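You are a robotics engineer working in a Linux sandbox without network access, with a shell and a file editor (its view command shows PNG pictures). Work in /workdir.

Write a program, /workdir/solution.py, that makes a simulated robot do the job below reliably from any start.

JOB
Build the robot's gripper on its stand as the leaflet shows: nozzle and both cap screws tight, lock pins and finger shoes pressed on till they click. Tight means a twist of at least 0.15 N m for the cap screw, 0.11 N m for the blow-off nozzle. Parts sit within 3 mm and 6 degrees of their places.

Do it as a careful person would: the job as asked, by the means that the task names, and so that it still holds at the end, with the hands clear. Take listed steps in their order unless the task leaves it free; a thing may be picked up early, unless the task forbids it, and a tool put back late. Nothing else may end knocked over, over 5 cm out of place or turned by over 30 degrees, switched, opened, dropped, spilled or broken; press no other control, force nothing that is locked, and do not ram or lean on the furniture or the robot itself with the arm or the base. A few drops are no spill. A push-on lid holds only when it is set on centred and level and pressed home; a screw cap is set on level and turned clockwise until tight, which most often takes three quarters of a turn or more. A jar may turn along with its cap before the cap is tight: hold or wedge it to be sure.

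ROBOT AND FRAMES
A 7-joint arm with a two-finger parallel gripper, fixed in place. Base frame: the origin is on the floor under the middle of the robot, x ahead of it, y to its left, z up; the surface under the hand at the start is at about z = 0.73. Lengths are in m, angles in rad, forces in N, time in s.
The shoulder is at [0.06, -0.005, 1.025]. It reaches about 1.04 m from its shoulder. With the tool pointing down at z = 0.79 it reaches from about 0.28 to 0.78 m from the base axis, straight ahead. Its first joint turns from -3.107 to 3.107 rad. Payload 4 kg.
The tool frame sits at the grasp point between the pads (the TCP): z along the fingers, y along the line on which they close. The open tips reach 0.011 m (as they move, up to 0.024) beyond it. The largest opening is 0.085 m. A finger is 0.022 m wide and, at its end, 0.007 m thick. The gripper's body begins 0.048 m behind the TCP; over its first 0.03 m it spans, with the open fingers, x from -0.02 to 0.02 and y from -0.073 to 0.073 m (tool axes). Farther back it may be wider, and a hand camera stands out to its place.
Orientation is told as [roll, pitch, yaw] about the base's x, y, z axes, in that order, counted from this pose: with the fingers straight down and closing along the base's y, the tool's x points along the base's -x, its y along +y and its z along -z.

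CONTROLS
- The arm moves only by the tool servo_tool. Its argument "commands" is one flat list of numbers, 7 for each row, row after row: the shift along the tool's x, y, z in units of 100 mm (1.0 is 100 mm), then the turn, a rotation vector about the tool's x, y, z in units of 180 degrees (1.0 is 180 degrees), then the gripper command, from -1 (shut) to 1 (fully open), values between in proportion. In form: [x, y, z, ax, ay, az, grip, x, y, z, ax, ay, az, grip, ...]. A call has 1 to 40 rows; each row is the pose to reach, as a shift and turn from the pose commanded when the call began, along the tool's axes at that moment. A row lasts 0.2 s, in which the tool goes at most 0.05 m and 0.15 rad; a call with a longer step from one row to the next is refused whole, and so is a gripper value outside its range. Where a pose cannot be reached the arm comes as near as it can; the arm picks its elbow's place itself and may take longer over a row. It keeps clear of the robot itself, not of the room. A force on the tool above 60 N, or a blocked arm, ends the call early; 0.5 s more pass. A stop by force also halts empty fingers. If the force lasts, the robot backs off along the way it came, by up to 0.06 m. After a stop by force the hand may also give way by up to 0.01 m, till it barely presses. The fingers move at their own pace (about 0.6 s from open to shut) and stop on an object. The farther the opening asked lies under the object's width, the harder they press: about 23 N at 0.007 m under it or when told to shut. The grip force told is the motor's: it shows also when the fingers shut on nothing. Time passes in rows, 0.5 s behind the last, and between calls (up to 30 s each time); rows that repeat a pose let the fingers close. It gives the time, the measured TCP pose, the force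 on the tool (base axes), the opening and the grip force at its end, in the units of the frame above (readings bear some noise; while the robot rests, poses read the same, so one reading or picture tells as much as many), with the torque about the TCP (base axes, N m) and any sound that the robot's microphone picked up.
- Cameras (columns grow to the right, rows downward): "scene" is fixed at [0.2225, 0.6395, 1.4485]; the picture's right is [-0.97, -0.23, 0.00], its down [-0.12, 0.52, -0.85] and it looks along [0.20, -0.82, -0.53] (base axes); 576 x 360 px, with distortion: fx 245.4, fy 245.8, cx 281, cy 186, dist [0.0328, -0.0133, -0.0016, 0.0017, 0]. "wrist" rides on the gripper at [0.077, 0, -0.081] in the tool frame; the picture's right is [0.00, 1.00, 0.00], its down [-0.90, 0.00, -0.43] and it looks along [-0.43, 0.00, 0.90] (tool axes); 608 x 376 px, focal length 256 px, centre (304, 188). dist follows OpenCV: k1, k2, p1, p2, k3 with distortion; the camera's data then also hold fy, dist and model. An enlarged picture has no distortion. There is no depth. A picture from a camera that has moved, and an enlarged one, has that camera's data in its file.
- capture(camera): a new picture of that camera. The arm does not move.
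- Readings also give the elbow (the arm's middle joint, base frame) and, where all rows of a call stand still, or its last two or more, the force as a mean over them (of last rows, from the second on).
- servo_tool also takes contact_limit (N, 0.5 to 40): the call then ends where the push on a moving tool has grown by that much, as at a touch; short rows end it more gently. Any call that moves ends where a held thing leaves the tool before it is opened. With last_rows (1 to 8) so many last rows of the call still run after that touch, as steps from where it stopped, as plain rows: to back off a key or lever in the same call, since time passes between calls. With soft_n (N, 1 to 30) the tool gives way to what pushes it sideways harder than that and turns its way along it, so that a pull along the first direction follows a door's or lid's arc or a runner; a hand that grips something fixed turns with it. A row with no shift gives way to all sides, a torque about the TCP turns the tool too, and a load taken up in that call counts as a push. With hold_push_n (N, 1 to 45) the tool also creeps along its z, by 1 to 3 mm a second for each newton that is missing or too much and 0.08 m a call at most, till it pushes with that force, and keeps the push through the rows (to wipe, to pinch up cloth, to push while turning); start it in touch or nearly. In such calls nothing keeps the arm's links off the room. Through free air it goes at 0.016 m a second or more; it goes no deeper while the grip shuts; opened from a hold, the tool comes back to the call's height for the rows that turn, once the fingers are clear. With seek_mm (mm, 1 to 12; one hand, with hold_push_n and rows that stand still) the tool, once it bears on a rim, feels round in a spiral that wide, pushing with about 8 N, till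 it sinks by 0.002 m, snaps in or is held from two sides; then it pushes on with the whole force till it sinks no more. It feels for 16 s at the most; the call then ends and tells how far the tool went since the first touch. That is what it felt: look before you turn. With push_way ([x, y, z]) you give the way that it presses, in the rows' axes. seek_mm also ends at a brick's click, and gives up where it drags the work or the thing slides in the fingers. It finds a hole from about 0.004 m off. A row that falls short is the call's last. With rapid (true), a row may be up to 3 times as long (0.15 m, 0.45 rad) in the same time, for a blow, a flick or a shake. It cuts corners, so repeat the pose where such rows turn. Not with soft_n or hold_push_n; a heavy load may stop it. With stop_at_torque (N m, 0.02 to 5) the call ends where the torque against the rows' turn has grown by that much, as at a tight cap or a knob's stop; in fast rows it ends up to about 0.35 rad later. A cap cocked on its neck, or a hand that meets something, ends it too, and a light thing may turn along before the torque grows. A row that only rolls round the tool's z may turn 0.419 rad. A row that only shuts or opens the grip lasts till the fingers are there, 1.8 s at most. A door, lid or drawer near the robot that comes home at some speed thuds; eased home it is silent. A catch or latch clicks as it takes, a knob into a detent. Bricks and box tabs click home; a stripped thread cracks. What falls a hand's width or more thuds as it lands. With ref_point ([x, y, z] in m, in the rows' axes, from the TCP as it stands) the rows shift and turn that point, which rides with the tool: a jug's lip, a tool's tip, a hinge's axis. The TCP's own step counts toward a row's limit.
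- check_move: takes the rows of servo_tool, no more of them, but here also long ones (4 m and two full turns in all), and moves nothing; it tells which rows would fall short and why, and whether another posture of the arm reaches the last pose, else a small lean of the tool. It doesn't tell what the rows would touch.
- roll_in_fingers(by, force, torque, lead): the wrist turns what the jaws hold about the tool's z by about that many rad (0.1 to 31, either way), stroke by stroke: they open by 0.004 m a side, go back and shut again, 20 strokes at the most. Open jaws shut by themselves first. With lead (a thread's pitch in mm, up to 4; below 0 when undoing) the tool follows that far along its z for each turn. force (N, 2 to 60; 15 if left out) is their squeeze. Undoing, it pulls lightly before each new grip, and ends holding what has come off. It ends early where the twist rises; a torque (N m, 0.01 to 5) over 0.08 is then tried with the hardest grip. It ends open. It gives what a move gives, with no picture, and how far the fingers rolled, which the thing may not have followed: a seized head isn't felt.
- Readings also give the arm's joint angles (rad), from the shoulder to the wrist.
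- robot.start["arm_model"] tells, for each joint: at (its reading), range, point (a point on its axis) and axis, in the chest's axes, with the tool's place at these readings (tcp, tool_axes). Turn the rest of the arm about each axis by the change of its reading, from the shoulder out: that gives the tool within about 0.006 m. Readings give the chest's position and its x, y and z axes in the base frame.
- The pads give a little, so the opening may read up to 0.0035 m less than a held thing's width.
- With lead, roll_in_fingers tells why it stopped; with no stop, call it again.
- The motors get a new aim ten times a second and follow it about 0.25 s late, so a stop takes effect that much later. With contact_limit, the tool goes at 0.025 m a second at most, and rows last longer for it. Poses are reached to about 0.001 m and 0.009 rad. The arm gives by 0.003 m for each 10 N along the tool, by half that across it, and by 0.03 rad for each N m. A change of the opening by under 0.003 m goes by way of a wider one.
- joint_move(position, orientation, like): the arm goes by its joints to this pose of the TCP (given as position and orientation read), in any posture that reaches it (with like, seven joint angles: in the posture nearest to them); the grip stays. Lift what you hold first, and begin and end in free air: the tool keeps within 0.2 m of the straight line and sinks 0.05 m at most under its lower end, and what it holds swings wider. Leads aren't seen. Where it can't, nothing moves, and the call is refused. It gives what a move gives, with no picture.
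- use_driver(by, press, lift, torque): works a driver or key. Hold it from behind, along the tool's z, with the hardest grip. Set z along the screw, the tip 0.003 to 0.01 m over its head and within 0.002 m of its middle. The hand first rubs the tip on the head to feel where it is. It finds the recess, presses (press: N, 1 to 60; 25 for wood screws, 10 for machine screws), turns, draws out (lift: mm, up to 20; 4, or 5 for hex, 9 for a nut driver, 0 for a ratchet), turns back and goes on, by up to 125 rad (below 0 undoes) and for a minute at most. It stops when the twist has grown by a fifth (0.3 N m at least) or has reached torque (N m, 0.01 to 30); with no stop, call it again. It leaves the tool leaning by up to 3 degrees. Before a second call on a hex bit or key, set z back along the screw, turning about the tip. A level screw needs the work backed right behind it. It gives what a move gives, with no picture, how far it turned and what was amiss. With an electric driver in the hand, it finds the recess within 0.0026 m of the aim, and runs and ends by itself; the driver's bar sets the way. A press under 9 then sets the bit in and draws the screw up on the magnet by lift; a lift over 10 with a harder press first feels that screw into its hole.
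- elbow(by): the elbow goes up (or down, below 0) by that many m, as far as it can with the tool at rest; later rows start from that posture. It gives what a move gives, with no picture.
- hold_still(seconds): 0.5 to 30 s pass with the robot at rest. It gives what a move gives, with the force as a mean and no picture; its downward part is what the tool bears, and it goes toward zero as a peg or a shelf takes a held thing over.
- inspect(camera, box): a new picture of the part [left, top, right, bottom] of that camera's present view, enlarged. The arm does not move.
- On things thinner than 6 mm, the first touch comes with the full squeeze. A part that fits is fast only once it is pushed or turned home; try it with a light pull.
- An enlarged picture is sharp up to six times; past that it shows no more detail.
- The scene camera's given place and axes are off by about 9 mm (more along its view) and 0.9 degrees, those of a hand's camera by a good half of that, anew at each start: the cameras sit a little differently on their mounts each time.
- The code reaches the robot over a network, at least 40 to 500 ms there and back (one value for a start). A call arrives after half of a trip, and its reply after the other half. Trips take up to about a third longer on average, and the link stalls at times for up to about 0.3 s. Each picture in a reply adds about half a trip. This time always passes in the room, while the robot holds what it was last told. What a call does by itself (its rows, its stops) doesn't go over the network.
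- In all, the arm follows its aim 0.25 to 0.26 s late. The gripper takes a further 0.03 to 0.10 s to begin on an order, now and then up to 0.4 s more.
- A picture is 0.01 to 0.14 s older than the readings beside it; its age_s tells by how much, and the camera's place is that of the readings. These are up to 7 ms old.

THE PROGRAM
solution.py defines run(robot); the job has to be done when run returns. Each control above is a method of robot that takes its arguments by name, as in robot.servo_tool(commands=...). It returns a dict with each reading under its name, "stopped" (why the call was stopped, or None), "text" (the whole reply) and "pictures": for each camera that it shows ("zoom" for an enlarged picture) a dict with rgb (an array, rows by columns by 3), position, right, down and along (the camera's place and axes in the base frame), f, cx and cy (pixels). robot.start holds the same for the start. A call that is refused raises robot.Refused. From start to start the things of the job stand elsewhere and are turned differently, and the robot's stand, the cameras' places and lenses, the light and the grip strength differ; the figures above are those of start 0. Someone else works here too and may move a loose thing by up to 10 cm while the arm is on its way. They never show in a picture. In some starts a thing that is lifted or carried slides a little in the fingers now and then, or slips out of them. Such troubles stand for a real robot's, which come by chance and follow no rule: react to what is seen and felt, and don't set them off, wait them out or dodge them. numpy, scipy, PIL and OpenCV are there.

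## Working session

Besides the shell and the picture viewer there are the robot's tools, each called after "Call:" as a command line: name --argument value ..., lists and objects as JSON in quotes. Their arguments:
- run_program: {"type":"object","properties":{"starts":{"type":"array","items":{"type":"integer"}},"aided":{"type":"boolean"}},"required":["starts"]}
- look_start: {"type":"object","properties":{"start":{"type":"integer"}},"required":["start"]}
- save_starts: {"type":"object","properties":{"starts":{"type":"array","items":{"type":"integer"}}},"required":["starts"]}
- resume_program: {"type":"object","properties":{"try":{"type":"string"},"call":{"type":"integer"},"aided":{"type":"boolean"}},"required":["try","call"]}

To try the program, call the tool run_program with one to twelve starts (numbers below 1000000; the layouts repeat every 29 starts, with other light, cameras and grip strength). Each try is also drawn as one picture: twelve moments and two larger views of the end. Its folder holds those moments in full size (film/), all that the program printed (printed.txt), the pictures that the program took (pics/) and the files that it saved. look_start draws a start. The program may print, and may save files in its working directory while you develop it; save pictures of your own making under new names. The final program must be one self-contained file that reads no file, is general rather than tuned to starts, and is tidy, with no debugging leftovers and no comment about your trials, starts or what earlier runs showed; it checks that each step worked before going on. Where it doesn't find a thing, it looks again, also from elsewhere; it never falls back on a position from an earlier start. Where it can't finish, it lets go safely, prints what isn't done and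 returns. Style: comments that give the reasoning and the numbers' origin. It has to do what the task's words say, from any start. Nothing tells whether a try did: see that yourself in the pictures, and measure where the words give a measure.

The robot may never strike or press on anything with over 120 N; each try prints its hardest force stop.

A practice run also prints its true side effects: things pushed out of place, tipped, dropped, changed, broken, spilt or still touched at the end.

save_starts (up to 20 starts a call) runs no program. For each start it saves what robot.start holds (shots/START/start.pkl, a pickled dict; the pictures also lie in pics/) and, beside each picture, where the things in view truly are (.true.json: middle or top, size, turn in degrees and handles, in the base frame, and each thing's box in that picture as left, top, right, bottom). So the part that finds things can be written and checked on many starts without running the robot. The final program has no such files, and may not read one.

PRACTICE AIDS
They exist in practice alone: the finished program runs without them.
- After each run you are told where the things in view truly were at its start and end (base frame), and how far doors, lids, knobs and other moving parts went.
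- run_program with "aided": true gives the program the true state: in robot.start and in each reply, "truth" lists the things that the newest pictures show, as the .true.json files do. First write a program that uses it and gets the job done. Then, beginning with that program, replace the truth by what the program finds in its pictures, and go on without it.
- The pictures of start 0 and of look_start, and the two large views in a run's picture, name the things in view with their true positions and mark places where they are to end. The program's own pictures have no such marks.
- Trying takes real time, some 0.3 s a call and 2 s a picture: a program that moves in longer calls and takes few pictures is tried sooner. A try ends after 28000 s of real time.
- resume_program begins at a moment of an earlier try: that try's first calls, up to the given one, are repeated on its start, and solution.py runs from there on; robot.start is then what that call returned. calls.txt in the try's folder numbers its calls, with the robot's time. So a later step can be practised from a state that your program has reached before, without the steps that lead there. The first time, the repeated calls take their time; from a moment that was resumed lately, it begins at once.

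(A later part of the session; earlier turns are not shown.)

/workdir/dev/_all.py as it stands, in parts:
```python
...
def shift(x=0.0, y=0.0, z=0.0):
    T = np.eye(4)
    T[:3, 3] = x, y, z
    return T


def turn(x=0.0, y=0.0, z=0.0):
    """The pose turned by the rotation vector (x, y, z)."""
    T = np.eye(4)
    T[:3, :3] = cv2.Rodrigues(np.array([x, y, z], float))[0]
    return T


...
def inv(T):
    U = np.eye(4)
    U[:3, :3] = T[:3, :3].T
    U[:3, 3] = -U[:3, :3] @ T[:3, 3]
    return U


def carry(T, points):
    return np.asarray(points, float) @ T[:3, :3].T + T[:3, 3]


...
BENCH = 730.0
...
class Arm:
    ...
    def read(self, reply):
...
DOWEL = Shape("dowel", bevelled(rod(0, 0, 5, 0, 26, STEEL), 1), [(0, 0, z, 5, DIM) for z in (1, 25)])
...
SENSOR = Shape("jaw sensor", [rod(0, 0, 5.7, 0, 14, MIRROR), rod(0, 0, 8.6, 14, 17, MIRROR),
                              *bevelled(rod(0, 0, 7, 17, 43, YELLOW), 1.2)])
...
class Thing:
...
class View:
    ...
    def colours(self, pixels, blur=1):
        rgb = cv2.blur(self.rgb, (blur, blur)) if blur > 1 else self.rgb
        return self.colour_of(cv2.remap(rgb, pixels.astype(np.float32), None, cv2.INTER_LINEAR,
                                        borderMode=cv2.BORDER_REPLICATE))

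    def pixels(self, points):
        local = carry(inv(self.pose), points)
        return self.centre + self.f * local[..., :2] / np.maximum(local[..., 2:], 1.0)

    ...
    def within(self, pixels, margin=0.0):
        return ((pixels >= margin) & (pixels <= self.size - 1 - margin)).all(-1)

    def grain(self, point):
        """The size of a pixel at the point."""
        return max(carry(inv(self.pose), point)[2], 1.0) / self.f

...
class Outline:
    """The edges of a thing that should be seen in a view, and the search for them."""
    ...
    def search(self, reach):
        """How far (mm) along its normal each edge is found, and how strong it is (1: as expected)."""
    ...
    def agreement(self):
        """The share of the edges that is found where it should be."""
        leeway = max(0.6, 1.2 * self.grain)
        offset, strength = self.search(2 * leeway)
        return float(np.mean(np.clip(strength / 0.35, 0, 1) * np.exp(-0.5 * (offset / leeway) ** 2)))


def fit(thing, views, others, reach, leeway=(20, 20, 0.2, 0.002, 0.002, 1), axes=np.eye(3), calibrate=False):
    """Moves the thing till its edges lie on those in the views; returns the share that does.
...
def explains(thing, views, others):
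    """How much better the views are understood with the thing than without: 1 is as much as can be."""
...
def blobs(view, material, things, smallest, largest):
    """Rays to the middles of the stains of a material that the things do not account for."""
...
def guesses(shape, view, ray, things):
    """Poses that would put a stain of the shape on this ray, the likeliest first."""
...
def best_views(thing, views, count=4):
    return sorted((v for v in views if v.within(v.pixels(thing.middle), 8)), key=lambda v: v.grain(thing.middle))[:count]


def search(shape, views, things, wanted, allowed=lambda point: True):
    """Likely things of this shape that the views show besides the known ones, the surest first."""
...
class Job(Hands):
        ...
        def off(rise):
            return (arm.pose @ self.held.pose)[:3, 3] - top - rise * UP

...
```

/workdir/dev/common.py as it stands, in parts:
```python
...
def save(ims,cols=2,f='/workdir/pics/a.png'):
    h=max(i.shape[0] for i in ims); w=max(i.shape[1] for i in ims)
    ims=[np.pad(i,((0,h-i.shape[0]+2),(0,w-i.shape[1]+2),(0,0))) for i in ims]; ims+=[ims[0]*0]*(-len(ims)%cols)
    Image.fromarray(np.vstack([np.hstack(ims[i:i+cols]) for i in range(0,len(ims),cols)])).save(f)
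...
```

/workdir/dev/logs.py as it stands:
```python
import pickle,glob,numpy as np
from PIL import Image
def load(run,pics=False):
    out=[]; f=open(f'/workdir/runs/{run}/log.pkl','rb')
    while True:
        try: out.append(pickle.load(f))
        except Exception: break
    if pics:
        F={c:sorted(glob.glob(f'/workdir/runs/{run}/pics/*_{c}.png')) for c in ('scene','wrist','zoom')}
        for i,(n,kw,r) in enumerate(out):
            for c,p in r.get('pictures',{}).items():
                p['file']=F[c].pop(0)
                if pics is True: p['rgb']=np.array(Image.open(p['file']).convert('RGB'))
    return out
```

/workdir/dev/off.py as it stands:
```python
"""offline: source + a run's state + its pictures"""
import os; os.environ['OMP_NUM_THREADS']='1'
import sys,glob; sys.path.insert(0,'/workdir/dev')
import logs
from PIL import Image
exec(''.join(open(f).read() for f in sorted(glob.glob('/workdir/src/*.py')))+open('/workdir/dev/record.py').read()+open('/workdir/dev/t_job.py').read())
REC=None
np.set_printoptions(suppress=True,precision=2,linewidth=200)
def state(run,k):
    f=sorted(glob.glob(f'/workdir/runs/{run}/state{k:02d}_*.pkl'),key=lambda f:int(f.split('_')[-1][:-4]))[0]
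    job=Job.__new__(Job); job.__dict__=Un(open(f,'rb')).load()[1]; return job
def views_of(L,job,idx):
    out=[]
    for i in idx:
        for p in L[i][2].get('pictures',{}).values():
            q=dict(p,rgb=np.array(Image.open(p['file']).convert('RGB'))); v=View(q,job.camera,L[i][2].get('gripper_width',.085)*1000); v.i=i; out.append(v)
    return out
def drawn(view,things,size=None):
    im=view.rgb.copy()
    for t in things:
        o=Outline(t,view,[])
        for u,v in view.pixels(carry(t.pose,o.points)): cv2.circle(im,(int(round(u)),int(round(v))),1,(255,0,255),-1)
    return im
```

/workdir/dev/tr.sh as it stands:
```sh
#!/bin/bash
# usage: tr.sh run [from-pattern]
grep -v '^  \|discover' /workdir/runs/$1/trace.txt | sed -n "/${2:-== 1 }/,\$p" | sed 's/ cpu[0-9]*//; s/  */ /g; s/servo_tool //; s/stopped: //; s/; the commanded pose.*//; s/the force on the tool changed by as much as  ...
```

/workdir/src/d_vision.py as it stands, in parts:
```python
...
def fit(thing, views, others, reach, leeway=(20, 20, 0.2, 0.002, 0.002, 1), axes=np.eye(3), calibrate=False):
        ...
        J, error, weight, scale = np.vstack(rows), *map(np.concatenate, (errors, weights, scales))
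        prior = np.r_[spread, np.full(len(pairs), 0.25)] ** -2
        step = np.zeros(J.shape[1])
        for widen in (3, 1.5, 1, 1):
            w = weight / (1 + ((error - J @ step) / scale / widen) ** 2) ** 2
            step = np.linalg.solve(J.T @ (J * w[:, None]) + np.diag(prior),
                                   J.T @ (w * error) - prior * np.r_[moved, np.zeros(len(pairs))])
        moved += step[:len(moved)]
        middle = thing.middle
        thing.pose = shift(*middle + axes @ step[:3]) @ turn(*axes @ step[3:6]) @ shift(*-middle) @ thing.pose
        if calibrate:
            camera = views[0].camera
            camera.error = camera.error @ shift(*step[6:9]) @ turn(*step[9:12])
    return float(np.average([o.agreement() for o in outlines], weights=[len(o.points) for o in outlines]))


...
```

```bash
cd /workdir; cat > /tmp/a1.py <<'E'
exec(open('/workdir/dev/off.py').read())
run='023_start13'; L=logs.load(run,'f'); job=state(run,1)
V=views_of(L,job,range(1,62)); p=np.array([386,-475,765.])
ims=[]
for v in V:
    px=v.pixels(p)
    if v.within(px,5):
        g=v.grain(p); h=int(60/g); u,w=px.astype(int)
        im=cv2.getRectSubPix(v.rgb,(2*h,2*h),(float(px[0]),float(px[1]))); im=cv2.resize(im,(200,200)); cv2.putText(im,str(v.i),(3,15),0,.5,(255,255,0)); ims.append(im)
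while len(ims)%6: ims.append(ims[0]*0)
Image.fromarray(np.vstack([np.hstack(ims[i:i+6]) for i in range(0,len(ims),6)])).save('/tmp/a1.png')
th=[t for t in job.things if t.shape is not SENSOR]
for name,vs in(('close',V[1:7]),('survey',V[7:]),('all',V[1:])):
    print(name,[(carry(inv(job.stand.pose),t.middle).round(),round(t.belief,2)) for t in search(SENSOR,vs,th,2)])
E
python3 /tmp/a1.py
```

```text
close [(array([108.,  -6.,  33.]), 0.48)]
survey [(array([-318., -103.,   23.]), 0.4)]
all [(array([108.,  -6.,  33.]), 0.49), (array([-318., -103.,   23.]), 0.4)]
```

View /tmp/a1.png

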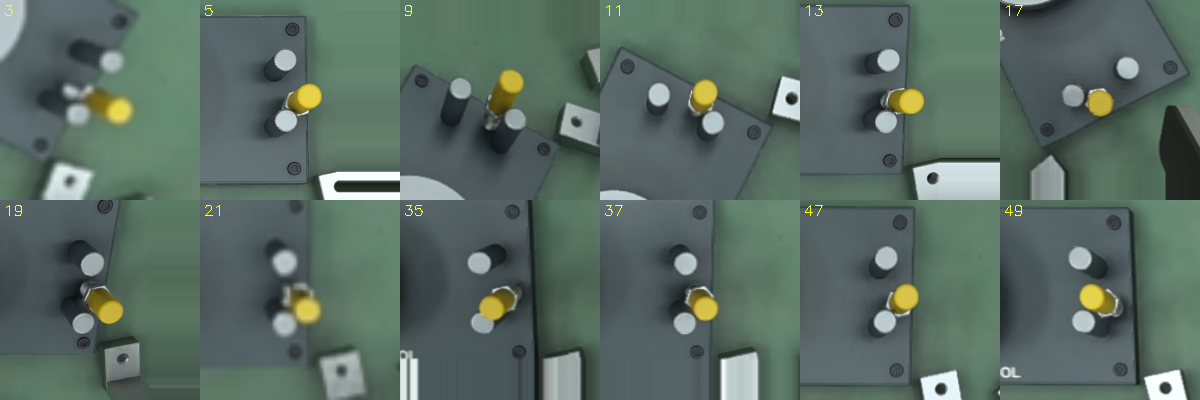

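```bash
cd /workdir; cat > /tmp/a1.py <<'E'
exec(open('/workdir/dev/off.py').read())
run='023_start13'; L=logs.load(run,'f'); job=state(run,1)
V=views_of(L,job,range(1,62)); p=np.array([386,-475,765.])
th=[t for t in job.things if t.shape is not SENSOR]
S=inv(job.stand.pose)
print(job.camera.gain)
for v in V[7:]:
    for ray,size,cut in blobs(v,YELLOW,th,20,5000):
        eye=v.pose[:3,3]; spot=eye+ray*(BENCH+40-eye[2])/ray[2]
        print(v.i,carry(S,spot).round(),round(size),cut, v.colours(v.pixels(spot)[None,None]).round(2))
        if np.linalg.norm(spot-p)<30:
            for pose in guesses(SENSOR,v,ray,th):
                t=Thing(SENSOR,pose); a=carry(S,t.middle).round(); bv=best_views(t,V[7:]); e=fit(t,bv,th,6,leeway=(20,20,4,.002,.002,1)); print('    ',a,pose[2,2].round(1),carry(S,t.middle).round(),round(e,2),round(explains(t,bv,th),2),[x.i for x in bv])
E
python3 /tmp/a1.py
```

```text
[0.93 0.84 0.83]
21 [113. -12.  40.] 777 False [[[ 0.17 -0.83  0.35]]]
     [109.  -9.  32.] 1.0 [106.  -7.  32.] 0.02 0.58 [49, 47, 35, 37]
     [111. -12.  22.] 1.0 [108.  -6.  34.] 0.45 0.75 [49, 47, 35, 37]
     [119. -24.   8.] -0.0 [116. -18.  10.] 0.21 -0.15 [49, 47, 35, 37]
     [111.  -4.  18.] -0.0 [106.  -3.  15.] 0.19 -0.16 [49, 47, 35, 37]
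     [113.  -7.   8.] -0.0 [109.  -2.  13.] 0.16 -0.25 [49, 47, 35, 37]
     [116. -21.  18.] -0.0 [116. -17.  15.] 0.21 -0.09 [49, 47, 35, 37]
31 [530. 376.  40.] 2352 True [[[ 0.23 -1.66 -0.98]]]
35 [48.  1. 40.] 99 False [[[ 0.05 -0.4  -1.09]]]
35 [108.  -8.  40.] 488 False [[[ 0.2  -1.02  0.21]]]
     [107.  -7.  32.] 1.0 [108.  -6.  35.] 0.21 0.75 [49, 47, 35, 37]
     [104. -10.  22.] 1.0 [108.  -6.  34.] 0.61 0.75 [49, 47, 35, 37]
     [105.  -8.   8.] -0.0 [110. -10.  16.] 0.19 0.01 [49, 47, 35, 37]
     [106. -12.   8.] -0.0 [110. -10.  17.] 0.2 0.04 [49, 47, 35, 37]
     [111.  -8.  23.] -0.0 [114.  -3.  31.] 0.27 0.36 [49, 47, 35, 37]
     [109.  -5.  23.] -0.0 [114.  -3.  32.] 0.27 0.35 [49, 47, 35, 37]
37 [110.  -9.  40.] 448 False [[[ 0.19 -0.94  0.22]]]
     [108.  -8.  32.] 1.0 [107.  -9.  32.] 0.04 0.55 [49, 47, 35, 37]
     [110. -11.  22.] 1.0 [108.  -6.  34.] 0.31 0.74 [49, 47, 35, 37]
     [106.  -8.   8.] -0.0 [104.  -5.  13.] 0.22 -0.14 [49, 47, 35, 37]
     [104.  -5.  18.] -0.0 [104.  -4.  19.] 0.21 -0.05 [49, 47, 35, 37]
     [109.  -6.   8.] -0.0 [104.  -5.  13.] 0.22 -0.14 [49, 47, 35, 37]
     [103.  -7.  18.] -0.0 [104.  -4.  19.] 0.2 -0.05 [49, 47, 35, 37]
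43 [-317. -104.   40.] 346 False [[[ 0.2  -0.96  0.23]]]
45 [-315. -104.   40.] 466 False [[[ 0.19 -0.94  0.28]]]
47 [110.  -6.  40.] 418 False [[[ 0.18 -0.93  0.32]]]
     [109.  -5.  32.] 1.0 [107.  -7.  32.] 0.01 0.7 [49, 47, 35, 37]
     [110.  -4.  22.] 1.0 [104.  -7.  22.] 0.06 0.45 [49, 47, 35, 37]
     [106.  -8.   8.] -0.0 [104.  -9.   9.] 0.17 -0.22 [49, 47, 35, 37]
     [105.  -9.  18.] -0.0 [102. -12.  22.] 0.21 0.03 [49, 47, 35, 37]
     [105.  -6.   8.] -0.0 [103.  -5.   7.] 0.2 -0.3 [49, 47, 35, 37]
     [103.  -8.  18.] -0.0 [100. -10.  26.] 0.23 0.14 [49, 47, 35, 37]
49 [108.  -6.  40.] 485 False [[[ 0.16 -0.98  0.27]]]
     [107.  -5.  32.] 1.0 [108.  -6.  35.] 0.43 0.75 [49, 47, 35, 37]
     [104.  -4.  22.] 1.0 [108.  -6.  34.] 0.62 0.75 [49, 47, 35, 37]
     [106.  -7.   8.] -0.0 [109.  -8.  14.] 0.23 -0.14 [49, 47, 35, 37]
     [109.  -8.  18.] -0.0 [110.  -9.  21.] 0.21 -0.01 [49, 47, 35, 37]
     [107.  -3.   8.] -0.0 [110.  -4.  14.] 0.19 -0.22 [49, 47, 35, 37]
     [111.  -5.  18.] -0.0 [110.  -7.  17.] 0.23 -0.08 [49, 47, 35, 37]
49 [48. -0. 40.] 35 False [[[ 0.06 -0.35 -1.06]]]
49 [ 45. -18.  40.] 184 False [[[ 0.1  -0.52 -0.98]]]
59 [-314. -109.   40.] 392 True [[[ 0.2  -1.46 -0.44]]]
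61 [-318. -109.   40.] 314 True [[[ 0.2  -1.16  0.05]]]
```

```bash
cd /workdir; cat > /tmp/a1.py <<'E'
exec(open('/workdir/dev/off.py').read())
run='023_start13'; L=logs.load(run,'f'); job=state(run,1)
V=views_of(L,job,[49,47,35,37]); 
th=[t for t in job.things if t.shape is not SENSOR]
t=Thing(SENSOR,job.stand.pose@shift(108,-6,10))
ims=[]
for v in V:
    o=Outline(t,v,th); off,st=o.search(2.); print(v.i,len(off),o.grain,o.agreement(),np.round(off,1)[::4],np.round(st,1)[::4],o.pair[::4]//HAND,o.pair[::4]%HAND)
    px=v.pixels(t.middle); h=int(40/v.grain(t.middle)); k=300/(2*h)
    im=cv2.resize(v.rgb[int(px[1])-h:int(px[1])+h,int(px[0])-h:int(px[0])+h],(300,300),interpolation=cv2.INTER_CUBIC)
    for th_,c in((t,(255,0,255)),(job.stand,(0,255,255))):
      for u in v.pixels(carry(th_.pose,Outline(th_,v,[]).points)): cv2.circle(im,tuple(np.int32((u+.5-(np.int32(px)-h))*k)),1,c,-1)
    ims.append(im)
Image.fromarray(np.hstack(ims)).save('/tmp/a1.png')
E
python3 /tmp/a1.py
```

```text
49 62 0.6951250768975898 0.5328636268682682 [-0.7 -1.1 -0.9 -0.9 -1.4  0.4  0.3  0.7 -1.7 -0.1  0.5  0.8  1.  -0.2 -0.8 -1.1] [0.8 0.9 0.9 0.9 0.6 0.7 0.9 0.8 0.9 0.8 0.8 0.8 0.9 0.8 0.9 0.9] [1 1 1 1 1 6 6 6 1 6 7 7 7 6 1 1] [13 13 13 13 13 13 13 13 13 13 13 13 13 13 13 13]
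47 58 0.6985108694052508 0.6079824914734699 [-0.4 -0.8 -0.9 -1.1 -1.  -0.1  0.6 -1.7 -0.   0.5  0.8  0.9 -0.  -0.7 -1.1] [0.9 0.9 0.9 0.9 0.8 0.8 0.9 0.  0.9 0.9 0.9 0.9 0.9 0.7 0.8] [1 0 1 1 0 6 6 0 6 6 1 1 6 1 0] [13 13 13 13 13 13 13 13 13 13 13 13 13 13 13]
35 65 0.7325458712348804 0.4173975172393119 [ 0.3 -1.4 -1.5 -0.6 -1.3  1.1  0.7  0.5 -1.8 -1.3  0.1  0.8  1.2  0.2  0.2 -1.  -1.3] [0.6 0.9 1.  0.8 1.2 0.7 0.9 0.8 0.  0.9 0.8 1.  1.1 0.9 0.8 0.9 0.9] [1 1 7 5 7 6 6 6 1 5 6 7 7 6 1 1 1] [13 13 13 13 13 13 13 13 13 13 13 13 13 13 13 13 13]
37 63 0.7357692396438222 0.44044918444033515 [ 1.1 -0.7 -1.4 -1.2 -0.9  1.   0.3 -0.4 -1.8 -1.8 -0.5  0.2  0.6 -1.  -1.8 -1.7] [0.7 0.9 0.8 0.8 0.8 0.9 0.9 0.8 0.  0.  0.8 0.7 0.9 0.7 0.5 0.7] [0 0 1 1 0 6 6 6 1 0 6 0 0 6 1 1] [13 13 13 13 13 13 13 13 13 13 13 13 13 13 13 13]
```

View /tmp/a1.png

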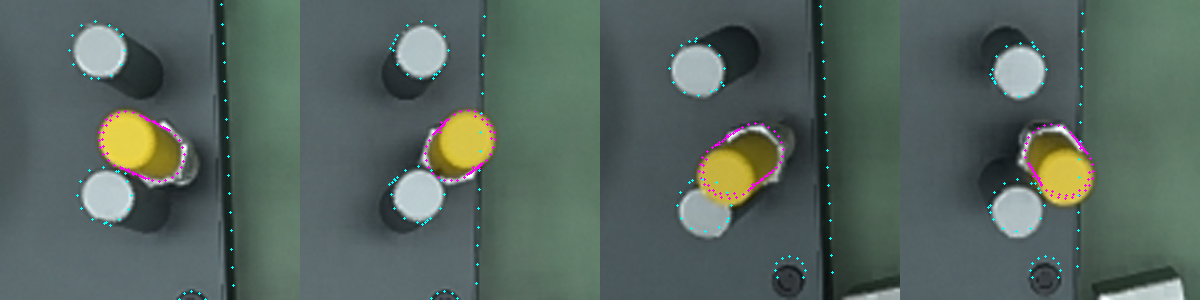

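```bash
cd /workdir; python3 - <<'E'
s=open('src/d_vision.py').read()
s=s.replace("""        middle = thing.middle
        thing.pose = shift(*middle + axes @ step[:3]) @ turn(*axes @ step[3:6]) @ shift(*-middle) @ thing.pose
""","""        middle, twist, axis = thing.middle, axes @ step[3:6], thing.pose[:3, 2]
        twist -= axis * (twist @ axis) * thing.shape.spins
        thing.pose = shift(*middle + axes @ step[:3]) @ turn(*twist) @ shift(*-middle) @ thing.pose
""")
open('src/d_vision.py','w').write(s)
E
cat > /tmp/a1.py <<'E'
exec(open('/workdir/dev/off.py').read())
run='023_start13'; L=logs.load(run,'f'); job=state(run,1)
V=views_of(L,job,range(1,62)); p=np.array([386,-475,765.])
th=[t for t in job.things if t.shape is not SENSOR]
S=inv(job.stand.pose)
for v in V[7:]:
  if v.i in (35,47):
    for ray,size,cut in blobs(v,YELLOW,th,20,5000):
        eye=v.pose[:3,3]; spot=eye+ray*(BENCH+40-eye[2])/ray[2]
        if np.linalg.norm(spot-p)<30:
            for pose in guesses(SENSOR,v,ray,th)[:2]:
                t=Thing(SENSOR,pose); a=carry(S,t.middle).round(); bv=best_views(t,V[7:]); e=fit(t,bv,th,6,leeway=(20,20,4,.002,.002,1)); print('    ',a,pose[2,2].round(1),carry(S,t.middle).round(1),round(e,2),round(explains(t,bv,th),2),[x.i for x in bv])
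for name,vs in(('close',V[1:7]),('survey',V[7:]),('all',V[1:])):
    print(name,[(carry(inv(job.stand.pose),t.middle).round(),round(t.belief,2)) for t in search(SENSOR,vs,th,2)])
E
python3 /tmp/a1.py
```

```text
     [107.  -7.  32.] 1.0 [107.9  -6.2  34.1] 0.63 0.75 [49, 47, 35, 37]
     [104. -10.  22.] 1.0 [107.9  -6.2  33.9] 0.63 0.75 [49, 47, 35, 37]
     [109.  -5.  32.] 1.0 [107.9  -6.2  34.1] 0.63 0.75 [49, 47, 35, 37]
     [110.  -4.  22.] 1.0 [107.9  -6.2  33.9] 0.63 0.75 [49, 47, 35, 37]
close [(array([108.,  -6.,  33.]), 0.77)]
survey [(array([-318., -103.,   23.]), 0.71), (array([108.,  -6.,  34.]), 0.63)]
all [(array([108.,  -6.,  33.]), 0.77), (array([-318., -103.,   23.]), 0.71)]
```

```bash
cd /workdir; bash dev/tr.sh 023_start7 "== 1" 170 | head -75; grep "discover" runs/023_start7/trace.txt | cut -c1-150
```

```text
[87 237s] == 1 clearing the stand
[91 246s] measure jaw sensor [ 82. -48. 17.] b0.57 err [-0.6 0.8 -0.7] tilt 90/93
[91 246s] measure jaw sensor [ 82. -48. 19.] b0.53 err [-0.7 0.7 0.6] tilt 90/93
[91 246s] measure jaw sensor [ 82. -48. 17.] b0.57 err [-0.6 0.8 -0.7] tilt 90/93
[91 246s] measure jaw sensor [ 82. -48. 19.] b0.53 err [-0.7 0.7 0.6] tilt 90/93
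[91 246s] plan 25/65 w14 o26/26 c1.2/1.9 at[ 7. -2.]
[101 270s] pick True width 13.8
[105 280s] hold [0. 0. 0.] 0.0deg err [-1.8 1.8 1. ] tilt 0/3
[108 285s] lowered [-0.5 -0.3 -2.5] F [-0.4 0.9 0.7]
[116 304s] measure cap screw [55. 21. 23.] b0.93 err [-1.3 0.3 -0.3] tilt 0/0
[116 304s] measure cap screw [55. 21. 23.] b0.95 err [-1.3 0.3 -0. ] tilt 0/0
[116 304s] plan 0/0 w13 o25/25 c0.1/0.0 at[-0. -7.]
[124 318s] pick True width 12.7
[126 324s] hold [0. 0. 0.] 0.0deg err [-0.8 0.7 0.1] tilt 0/0
[130 331s] lowered [-0.3 0.4 -1.9] F [2.2 1.2 0. ]
[132 334s] == 2 mounting the plate
[136 340s] measure adapter plate [ 14. 121. 5.] b0.76 err [-0.9 -0.2 -1.7] dyaw -0.3 tilt 0/0
[136 340s] measure adapter plate [ 14. 120. 7.] b0.76 err [-1.2 -0.2 0. ] dyaw -0.3 tilt 0/0
[136 340s] plan 0/0 w54 o66/66 c0.2/0.2 at[ 0. -4.]
[143 354s] pick True width 53.9
[145 362s] hold [0. 0. 0.] 0.0deg err [-0.9 2.3 0.2] dyaw -0.0 tilt 0/0
[149 369s] . cl7 | row 13: touch
[149 369s] lowered [0.3 0.6 0.1] F [-0.9 0. -2. ]
[155 379s] measure adapter plate [17. 0. 46.] b0.77 err [-0.5 1.2 -1.1] dyaw 0.2 tilt 0/0
[155 379s] sits adapter plate True
[155 379s] == 3 mounting the left dowel
[161 389s] measure dowel [-19. 42. 22.] b0.51 err [-2.1 0.6 -1.5] tilt 7/0
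[161 389s] measure dowel [-22. 42. 23.] b0.69 err [-1.4 3.1 0.4] tilt 14/0
[161 389s] plan 14/0 w10 o22/22 c2.0/0.0 at[-7. -6.]
[169 408s] pick True width 9.6
[171 412s] hold [0. 0. 0.] 0.0deg err [-1. 0.6 -1.5] tilt 1/2
[175 419s] . cl7 | row 12: touch
[175 419s] lowered [-0.2 0.6 -0.9] F [-0.6 0.8 0.6]
[183 430s] measure dowel [-38. -11. 56.] b0.33 err [-0.6 0.1 -1.1] tilt 0/0
[183 430s] sits dowel True
[183 430s] == 4 mounting the right dowel
[187 438s] measure dowel [-229. 125. 12.] b0.44 err [-0.7 0.1 -0.6] tilt 0/0
[187 438s] measure dowel [-228. 126. 13.] b0.50 err [-0.3 -0.3 0. ] tilt 0/0
[187 438s] measure dowel [-229. 125. 13.] b0.47 err [-0.6 0.1 -0.4] tilt 0/0
[187 438s] measure dowel [-228. 125. 13.] b0.43 err [-0.6 -0.3 0. ] tilt 0/0
[187 438s] plan 8/8 w10 o22/22 c0.0/0.0 at[-0. -7.]>0/0 w10 o22/22 c0.0/0.0 at[ 0. -7.]
[196 453s] pick True width 9.7
[198 457s] hold [0. 0. 0.] 0.0deg err [-0.6 1. -0.1] tilt 0/1
[202 464s] lowered [ 0.4 0.8 -2.4] F [-0.3 0.6 -0.9]
[208 472s] measure dowel [-305. -58. 32.] b0.00 err [-1. -0.5 0.2] tilt 0/0
[208 472s] measure dowel [-305. -58. 31.] b0.00 err [-0.9 -0.5 -1. ] tilt 0/0
[220 491s] measure dowel [-305. -58. 33.] b0.00 err [-0.5 -0.7 0.6] tilt 0/0
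[220 491s] measure dowel [-305. -57. 31.] b0.00 err [-0.5 -0.6 -1. ] tilt 0/0
[268 588s] measure dowel [453. 340. 20.] b0.56 err [ 350.6 -489.8 -37.4] tilt 78/0
[268 588s] measure dowel [453. 338. 7.] b0.00 err [ 348.6 -490.7 -49.6] tilt 80/0
[268 588s] measure dowel [450. 340. 21.] b0.53 err [ 350.5 -486.9 -36.4] tilt 90/0
[268 588s] measure dowel [446. 339. 5.] b0.00 err [ 349.9 -483.8 -52. ] tilt 90/0
[274 599s] measure dowel [450. 340. 19.] b0.44 err [ 351. -487.7 -37.7] tilt 83/0
[274 599s] measure dowel [452. 340. 6.] b0.00 err [ 350.2 -489.5 -50.7] tilt 90/0
[274 599s] measure dowel [449. 342. 17.] b0.41 err [ 352.5 -486.7 -39.8] tilt 90/0
[274 599s] measure dowel [449. 343. 5.] b0.00 err [ 353.4 -486.5 -52. ] tilt 90/0
[274 599s] plan NONE
[274 599s] rescue NONE
[278 613s] measure dowel [450. 340. 20.] b0.45 err [ 351.1 -487.1 -37.4] tilt 90/0
[278 613s] measure dowel [451. 341. 5.] b0.00 err [ 352. -487.8 -52. ] tilt 90/0
[278 613s] measure dowel [447. 347. 10.] b0.45 err [ 357.4 -484.7 -46.9] tilt 90/0
[278 613s] measure dowel [447. 348. 5.] b0.36 err [ 358.8 -484.3 -52. ] tilt 73/0
[278 613s] plan NONE
[278 613s] rescue NONE
[282 627s] measure dowel [449. 340. 20.] b0.56 err [ 350.7 -486.7 -36.6] tilt 90/0
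[282 627s] measure dowel [447. 339. 5.] b0.00 err [ 349.6 -483.9 -52. ] tilt 90/0
[282 627s] measure dowel [451. 340. 21.] b0.54 err [ 350.3 -487.9 -36.5] tilt 90/0
[282 627s] measure dowel [448. 339. 5.] b0.00 err [ 349.5 -485.6 -52. ] tilt 90/0
[282 627s] rescue NONE
[286 640s] measure dowel [450. 340. 20.] b0.28 err [ 350.8 -486.9 -36.9] tilt 90/0
[286 640s] measure dowel [452. 339. 5.] b0.00 err [ 349.9 -489.2 -52. ] tilt 90/0
[286 640s] measure dowel [440. 352. 16.] b0.50 err [ 363. -477.5 -40.5] tilt 90/0
[286 640s] measure dowel [441. 351. 5.] b0.22 err [ 361.8 -478.1 -52. ] tilt 90/0
[286 640s] plan NONE
[286 640s] rescue NONE
[59 92s cpu9]  discover tray [-240.  -10.   14.] b0.67
[65 110s cpu11]  discover hex key [224. 137.  62.] b0.68
[65 110s cpu14]  discover key holder [230. 133.  17.] b0.73
[65 110s cpu15]  discover adapter plate [ 15. 120.   7.] b0.75
[65 110s cpu18]  discover gripper body [256.   3.  27.] b0.66
[65 110s cpu19]  discover nozzle [-174.   38.   59.] b0.93
[65 110s cpu23]  discover finger shoe [-285.   29.   38.] b0.77 [-263.  -31.   38.] b0.75
[71 135s cpu27]  discover jaw sensor [-341.   83.   22.] b0.54 [ 81. -48.  19.] b0.60
[79 165s cpu37]  discover lock pin [-361.  -85.   18.] b0.52 [-371. -155.   18.] b0.93
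[79 165s cpu42]  discover finger [421. 115.  28.] b0.87 [ 138. -136.   28.] b0.81
[83 205s cpu70]  discover cap screw [55. 21. 23.] b0.70 [ 660. -197.   13.] b0.36
[87 237s cpu92]  discover dowel [-18.  43.  23.] b0.59 [-229.  125.   13.] b0.47
[208 472s cpu116]  discover dowel
[220 491s cpu119]  discover dowel
[268 588s cpu144]  discover dowel [453. 340.  20.] b0.56
```

```bash
cd /workdir; bash dev/tr.sh 023_start26 "== 16" 170 | head -42; grep "discover" runs/023_start26/trace.txt | cut -c1-150 | grep pin; bash dev/tr.sh 023_start0 "== 17" 170 | head -50
```

```text
[685 1606s] == 16 mounting the left pin
[691 1616s] measure lock pin [-292. -103. 18.] b0.96 err [-0.6 -0.5 1.2] tilt 0/0
[691 1616s] measure lock pin [-292. -103. 18.] b0.92 err [-0.6 -0.4 0.5] tilt 0/0
[691 1616s] plan 0/0 w16 o28/28 c0.0/0.4 at[ 4. -5.]
[700 1633s] pick True width 16.1
[704 1641s] hold [0. 0. 0.] 0.0deg err [-1.2 -0.4 -0.4] tilt 0/0
[707 1648s] . cl7 | row 16: touch
[708 1650s] press 10 None z 98.0 F [-3.3 -0.5 10.1]
[708 1650s] lowered [0.1 0.4 4. ] F [-3.3 -0.5 10.1]
[709 1652s] . {'hold_push_n': 22} | heard: snap 
[709 1652s] press 22 None z 90.8 F [-7.8 -0.6 21.3]
[711 1656s] == 17 mounting the right pin
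[715 1665s] measure lock pin [435. 297. 14.] b0.37 err [ 295.4 -478. -96.9] tilt 90/0
[715 1665s] measure lock pin [436. 298. 8.] b0.16 err [ 296.6 -478.6 -103. ] tilt 90/0
[715 1665s] measure lock pin [435. 297. 14.] b0.37 err [ 295.3 -478. -96.9] tilt 90/0
[715 1665s] measure lock pin [436. 298. 8.] b0.16 err [ 296.7 -478.6 -103. ] tilt 90/0
[715 1665s] plan NONE
[715 1665s] rescue NONE
[719 1682s] measure lock pin [435. 297. 14.] b0.36 err [ 295.4 -478. -97.5] tilt 90/0
[719 1682s] measure lock pin [436. 298. 8.] b0.19 err [ 296.7 -478.6 -103. ] tilt 90/0
[719 1682s] measure lock pin [435. 297. 13.] b0.35 err [ 295.4 -478. -97.5] tilt 90/0
[719 1682s] measure lock pin [436. 298. 8.] b0.19 err [ 296.7 -478.5 -103. ] tilt 90/0
[719 1682s] plan NONE
[719 1682s] rescue NONE
[723 1697s] measure lock pin [435. 297. 14.] b0.35 err [ 295.3 -477.8 -97.2] tilt 90/0
[723 1697s] measure lock pin [436. 298. 8.] b0.19 err [ 296.7 -478.4 -103. ] tilt 90/0
[723 1697s] measure lock pin [435. 297. 14.] b0.37 err [ 295.5 -477.9 -97.3] tilt 90/0
[723 1697s] measure lock pin [436. 298. 8.] b0.19 err [ 296.7 -478.4 -103. ] tilt 90/0
[723 1697s] rescue 50/50 w35 o48/47 c0.0/2.2 at[-5. -6.]
[729 1716s] . cl6 | row 8: touch
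[730 1718s] pick False width 47.9
[734 1722s] measure lock pin [435. 299. 12.] b0.00 err [ 297.4 -477.9 -99.1] tilt 90/0
[734 1722s] measure lock pin [435. 300. 8.] b0.00 err [ 298.2 -477.6 -103. ] tilt 90/0
[734 1722s] measure lock pin [438. 308. 14.] b0.35 err [ 306.5 -480.7 -97.4] tilt 90/0
[734 1722s] measure lock pin [438. 310. 8.] b0.19 err [ 308.2 -481.2 -103. ] tilt 90/0
[734 1722s] plan NONE
[734 1722s] rescue 48/48 w17 o38/29 c0.0/2.2 at[ 1. -2.]
[739 1739s] . cl6 | row 8: touch
[740 1741s] pick False width 38.7
[740 1741s] !! TROUBLE <run_path>.Trouble: the lock pin could not be taken up
[742 1744s] == 17 mounting the right pin
[746 1751s] measure finger [ 33. -1. 128.] b0.84 err [-0.2 -0.4 0.3] dyaw -0.2 tilt 0/0
[73 156s cpu42]  discover lock pin [435. 297.  14.] b0.38 [-292. -103.   18.] b0.94
[850 1994s cpu234]  discover lock pin
[860 2012s cpu239]  discover lock pin [450. 337.  14.] b0.38
[960 2191s] == 17 mounting the right pin
[964 2200s] measure lock pin [436. 297. 13.] b0.37 err [ 298. -477.6 -97.2] tilt 90/0
[964 2200s] measure lock pin [434. 299. 8.] b0.28 err [ 299.6 -475.7 -102. ] tilt 68/0
[964 2200s] measure lock pin [436. 297. 13.] b0.36 err [ 298. -477.6 -97.1] tilt 90/0
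[964 2200s] measure lock pin [436. 298. 8.] b0.18 err [ 299. -477.9 -102. ] tilt 90/0
[964 2200s] plan NONE
[964 2200s] rescue NONE
[968 2216s] measure lock pin [436. 297. 13.] b0.35 err [ 297.7 -477.5 -96.6] tilt 90/0
[968 2216s] measure lock pin [436. 298. 8.] b0.18 err [ 299. -478. -102.] tilt 90/0
[968 2216s] measure lock pin [436. 297. 13.] b0.36 err [ 297.7 -477.5 -96.6] tilt 90/0
[968 2216s] measure lock pin [436. 298. 8.] b0.19 err [ 299.1 -478. -102. ] tilt 90/0
[968 2216s] plan NONE
[968 2216s] rescue NONE
[972 2230s] measure lock pin [436. 297. 13.] b0.35 err [ 297.9 -477.5 -97.1] tilt 90/0
[972 2230s] measure lock pin [434. 299. 8.] b0.29 err [ 300. -475.8 -102. ] tilt 71/0
[972 2230s] measure lock pin [436. 297. 13.] b0.36 err [ 298. -477.5 -97.2] tilt 90/0
[972 2230s] measure lock pin [434. 299. 8.] b0.29 err [ 299.9 -475.8 -102. ] tilt 71/0
[972 2230s] rescue NONE
[976 2245s] measure lock pin [436. 297. 13.] b0.36 err [ 297.7 -477.7 -96.7] tilt 90/0
[976 2245s] measure lock pin [436. 298. 8.] b0.18 err [ 299.1 -478.2 -102. ] tilt 90/0
[976 2245s] measure lock pin [436. 297. 13.] b0.35 err [ 297.7 -477.7 -96.7] tilt 90/0
[976 2245s] measure lock pin [436. 298. 8.] b0.18 err [ 299.1 -478.2 -102. ] tilt 90/0
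[976 2245s] plan NONE
[976 2245s] rescue 48/48 w17 o48/29 c0.0/1.3 at[-4. -2.]
[984 2265s] pick False width 48.3
[984 2265s] !! TROUBLE <run_path>.Trouble: the lock pin could not be taken up
[986 2268s] == 17 mounting the right pin
[990 2276s] measure finger [ 34. 1. 127.] b0.92 err [ 1.2 -0.5 -0.6] dyaw 0.6 tilt 0/0
[990 2276s] sits finger True
[994 2285s] measure lock pin [434. 294. 12.] b0.36 err [ 295.3 -475.7 -97.6] tilt 90/0
[994 2285s] measure lock pin [433. 296. 8.] b0.26 err [ 296.7 -474.6 -102. ] tilt 76/0
[994 2285s] measure lock pin [434. 294. 12.] b0.35 err [ 295.4 -475.7 -97.6] tilt 90/0
[994 2285s] measure lock pin [434. 297. 8.] b0.24 err [ 297.8 -476.4 -102. ] tilt 90/0
[994 2285s] plan NONE
[994 2285s] rescue NONE
[998 2300s] measure lock pin [434. 294. 13.] b0.36 err [ 295.2 -475.8 -97. ] tilt 90/0
[998 2300s] measure lock pin [434. 295. 8.] b0.19 err [ 296.4 -476.3 -102. ] tilt 90/0
[998 2300s] measure lock pin [434. 294. 13.] b0.36 err [ 295.2 -475.8 -97. ] tilt 90/0
[998 2300s] measure lock pin [434. 295. 8.] b0.19 err [ 296.4 -476.2 -102. ] tilt 90/0
[998 2300s] plan NONE
[998 2300s] rescue 49/49 w35 o44/47 c0.0/2.3 at[-5. -6.]
[1003 2316s] . cl6 | row 7: touch
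[1004 2318s] pick False width 43.5
[1008 2323s] measure lock pin [434. 295. 12.] b0.00 err [ 296.1 -476.1 -97.8] tilt 90/0
[1008 2323s] measure lock pin [434. 296. 8.] b0.00 err [ 296.6 -475.9 -102. ] tilt 90/0
[1008 2323s] measure lock pin [436. 303. 13.] b0.36 err [ 304.2 -478.3 -96.9] tilt 90/0
[1008 2323s] measure lock pin [437. 305. 8.] b0.19 err [ 306. -478.9 -102. ] tilt 90/0
[1008 2323s] rescue 67/67 w17 o50/29 c0.0/2.0 at[-9. -5.]
[1019 2350s] pick False width 50.6
[1025 2360s] measure lock pin [435. 300. 12.] b0.31 err [ 300.9 -476.9 -98.2] tilt 90/0
```

```bash
cd /workdir; cat > /tmp/a1.py <<'E'
exec(open('/workdir/dev/off.py').read())
run='023_start7'; L=logs.load(run,'f'); job=state(run,4)
ims=[]
S=job.stand.pose
th=[t for t in job.things if t.shape is not DOWEL]
for idx,p in((range(184,188),(-228.5,125,0)),(range(205,209),(-305,-58,18)),(range(176,184),(-38,-11,44))):
    V=views_of(L,job,idx); t=Thing(DOWEL,S@shift(*p))
    e=fit(t,V,th,3,leeway=(20,20,.05,.002,.002,1)); print(e,explains(t,V,th),[explains(t,[v],th) for v in V])
    for v in V[:2]:
        top=carry(t.pose,(0,0,26)); print('  top',v.colours(v.pixels(top)[None,None]).round(2), v.rgb[tuple(np.int32(v.pixels(top))[::-1])], v.exposure)
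        ims.append(cv2.resize(drawn(v,[t]),(250,250)))
print(job.camera.gain)
Image.fromarray(np.hstack(ims)).save('/tmp/a1.png')
E
python3 /tmp/a1.py
```

```text
0.46657926974537045 0.5493988 [np.float32(0.6268751), np.float32(0.45393687)]
  top [[[-0.    0.01  0.94]]] [207 194 177] -0.16802740097045898
  top [[[ 0.03 -0.01  0.54]]] [121 109  96] -0.30000001192092896
0.6906817621957722 -0.25589806 [np.float32(0.07166781), np.float32(-0.6419578)]
  top [[[-0.03  0.08  0.9 ]]] [225 218 213] 0.0
  top [[[ 0.03 -0.03  0.16]]] [113 102  89] 0.0
0.6814431762818101 0.11394003 [np.float32(-0.062181838), np.float32(0.3316907)]
  top [[[-0.03  0.08  0.81]]] [203 198 195] 0.0
  top [[[ 0.01 -0.02  0.47]]] [153 140 125] 0.0
[1.07 1.14 1.26]
```

View /tmp/a1.png

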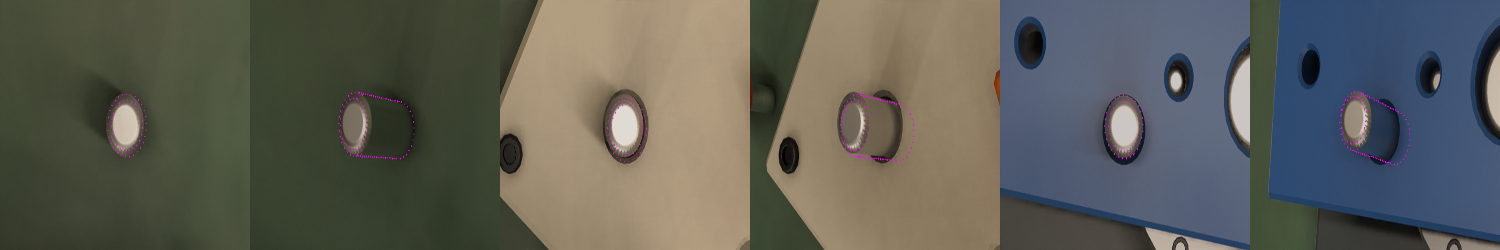

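```bash
cd /workdir; for s in 6 20 2; do grep "==\|end$" runs/023_start$s/trace.txt | sed 's/ cpu[0-9]*//; s/mounting the//' | awk '{t=$2; gsub(/s\]/,"",t); if(p!="")printf "%s:%d ", n, t-p; p=t; n=$4$5$6}'; echo; done; bash dev/tr.sh 023_start6 "== 11" 140 | grep -v measure | head -70
```

```text
0findingthe:185 1clearingthe:102 2plate:48 3leftdowel:41 4rightdowel:41 5body:55 6leftscrew:48 7rightscrew:57 8tighteningthe:573 9puttingthe:38 10nozzle:44 11tighteningthe:133 12leftsensor:50 13rightsensor:56 14leftfinger:55 15rightfinger:47 16leftpin:53 17rightpin:116 18leftshoe:47 19rightshoe:41 
0findingthe:214 1clearingthe:98 2plate:52 3leftdowel:49 4rightdowel:253 5body:91 6leftscrew:61 7rightscrew:61 8tighteningthe:676 8tighteningthe:92 9puttingthe:93 10nozzle:53 11tighteningthe:138 12leftsensor:50 13rightsensor:51 14leftfinger:50 15rightfinger:59 16leftpin:87 17rightpin:323 18leftshoe:67 19rightshoe:45 
0findingthe:146 1clearingthe:0 2plate:56 3leftdowel:42 4rightdowel:140 5body:46 6leftscrew:95 7rightscrew:107 8tighteningthe:390 8tighteningthe:367 9puttingthe:41 10nozzle:44 11tighteningthe:134 12leftsensor:46 13rightsensor:45 14leftfinger:48 15rightfinger:91 16leftpin:41 17rightpin:46 18leftshoe:42 19rightshoe:62 
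[513 1232s] == 11 tightening the nozzle
[519 1302s] . roll_in_fingers {'by': 31, 'force': 15, 'torque': 0.16, 'lead': 1.5} | fingers rolled: 16.057 | strokes: 6 
[520 1353s] . roll_in_fingers {'by': 31, 'force': 15, 'torque': 0.16, 'lead': 1.5} | fingers rolled: 8.57 | strokes: 5 | the twist at the wr
[526 1365s] sits nozzle True
[526 1365s] == 12 mounting the left sensor
[532 1375s] plan 0/0 w14 o26/26 c0.2/0.0 at[ 4. -7.]
[539 1391s] pick True width 14.3
[541 1397s] hold [0. 0. 0.] 0.0deg err [-1.2 0.4 0.6] tilt 0/0
[546 1406s] lowered [0.2 0.5 0.1] F [0.4 1.5 4.8]
[552 1415s] sits jaw sensor True
[552 1415s] == 13 mounting the right sensor
[558 1428s] plan 0/0 w14 o26/26 c0.0/0.0 at[ 4. -7.]
[567 1444s] pick True width 14.0
[569 1450s] hold [0. 0. 0.] 0.0deg err [-1.5 0.9 0.6] tilt 0/1
[573 1456s] . cl7 | row 7: touch
[574 1458s] press 5 None z 79.8 F [-1.3 0. 6.4]
[575 1463s] . seek | went: [-0.0013, 0.0025, -0.0159] | row 2: it sank and bears again, or is held from two sides
[575 1463s] press 10 None z 64.0 F [-0.2 -0.4 -0.1]
[575 1463s] lowered [-0.1 1.2 0. ] F [-0.2 -0.4 -0.1]
[581 1471s] sits jaw sensor True
[581 1471s] == 14 mounting the left finger
[585 1478s] plan 0/0 w24 o36/36 c0.6/0.2 at[ 0. -8.]
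[597 1499s] pick True width 24.2
[599 1508s] hold [0. 0. 0.] 0.0deg err [-1.3 1.2 -0.5] dyaw 0.6 tilt 0/1
[603 1516s] lowered [ 0.3 0. -0.4] F [-1.9 1.1 4.9]
[609 1526s] sits finger True
[609 1526s] == 15 mounting the right finger
[613 1533s] plan 0/0 w24 o36/36 c0.2/0.2 at[ 0. -8.]
[622 1551s] pick True width 24.1
[624 1556s] hold [-2.3 -0.1 3.4] 0.7deg err [-0.9 -2.1 -3.3] dyaw 0.4 tilt 1/0
[628 1563s] . cl7 | row 11: touch
[628 1563s] lowered [-0.6 -1.8 2.3] F [ 0.1 -2.6 1.1]
[634 1573s] sits finger True
[634 1573s] == 16 mounting the left pin
[638 1582s] plan 0/0 w16 o28/28 c0.0/0.3 at[-4. -5.]
[648 1601s] pick True width 15.6
[650 1606s] hold [0. 0. 0.] 0.0deg err [-0.9 0.6 -0.5] tilt 0/1
[655 1615s] . cl7 | row 10: touch
[656 1616s] press 5 None z 105.0 F [-0.8 -1. 4.4]
[657 1619s] press 10 None z 98.0 F [-2. -0.4 9.1]
[657 1619s] lowered [0.2 0.3 4. ] F [-2. -0.4 9.1]
[658 1622s] . {'hold_push_n': 22} | heard: snap 
[658 1622s] press 22 None z 92.5 F [-7.6 -0.6 21.2]
[660 1626s] == 17 mounting the right pin
[667 1638s] plan 38/52 w16 o28/28 c0.9/0.8 at[-7. -2.]>0/0 w16 o28/28 c0.0/0.4 at[ 4. -5.]
[676 1655s] pick True width 15.6
[680 1669s] hold [0. 0. 0.] 0.0deg err [-1. 0.7 0.9] tilt 0/0
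[685 1677s] lowered [ 0.1 -0.1 -4. ] F [ 0.1 -0.4 0. ]
[693 1694s] plan 0/0 w16 o28/28 c0.0/0.4 at[-4. -5.]
[702 1712s] pick True width 15.9
[706 1724s] hold [0. 0. 0.] 0.0deg err [-1.6 1.1 0.8] tilt 0/1
[710 1732s] . cl7 | row 16: touch
[711 1735s] press 10 None z 98.8 F [-2.1 2.6 10. ]
[711 1735s] lowered [ 0.2 -0.5 4.8] F [-2.1 2.6 10. ]
[712 1738s] . {'hold_push_n': 22} | heard: snap 
[712 1738s] press 22 None z 92.7 F [-6.3 1.5 22.2]
[714 1742s] == 18 mounting the left shoe
[720 1755s] plan 0/0 w16 o28/28 c0.1/0.0 at[ 0. -6.]
[727 1769s] pick True width 16.0
[729 1775s] hold [0. 0. 0.] 0.0deg err [-1.4 0.9 -0. ] dyaw -0.2 tilt 0/0
[733 1781s] . cl7 | row 8: touch
[734 1783s] press 5 None z 154.9 F [-2. 0.6 3.7]
[735 1785s] . seek | went: [-0.0001, -0.0001, -0.0008] | heard: snap | row 2: it sank and bears again, or is held from two sides
[735 1785s] press 10 None z 144.2 F [-1.2 -0.8 1. ]
[735 1785s] lowered [ 0.1 -0.1 0.2] F [-1.2 -0.8 1. ]
[737 1789s] == 19 mounting the right shoe
[741 1796s] plan 0/0 w24 o36/36 c0.0/0.2 at[ 0. -6.]
[748 1808s] pick True width 24.2
[750 1813s] hold [0. 0. 0.] 0.0deg err [-0.8 0.9 0.6] dyaw 0.2 tilt 0/0
[753 1818s] . cl7 | row 8: touch
```

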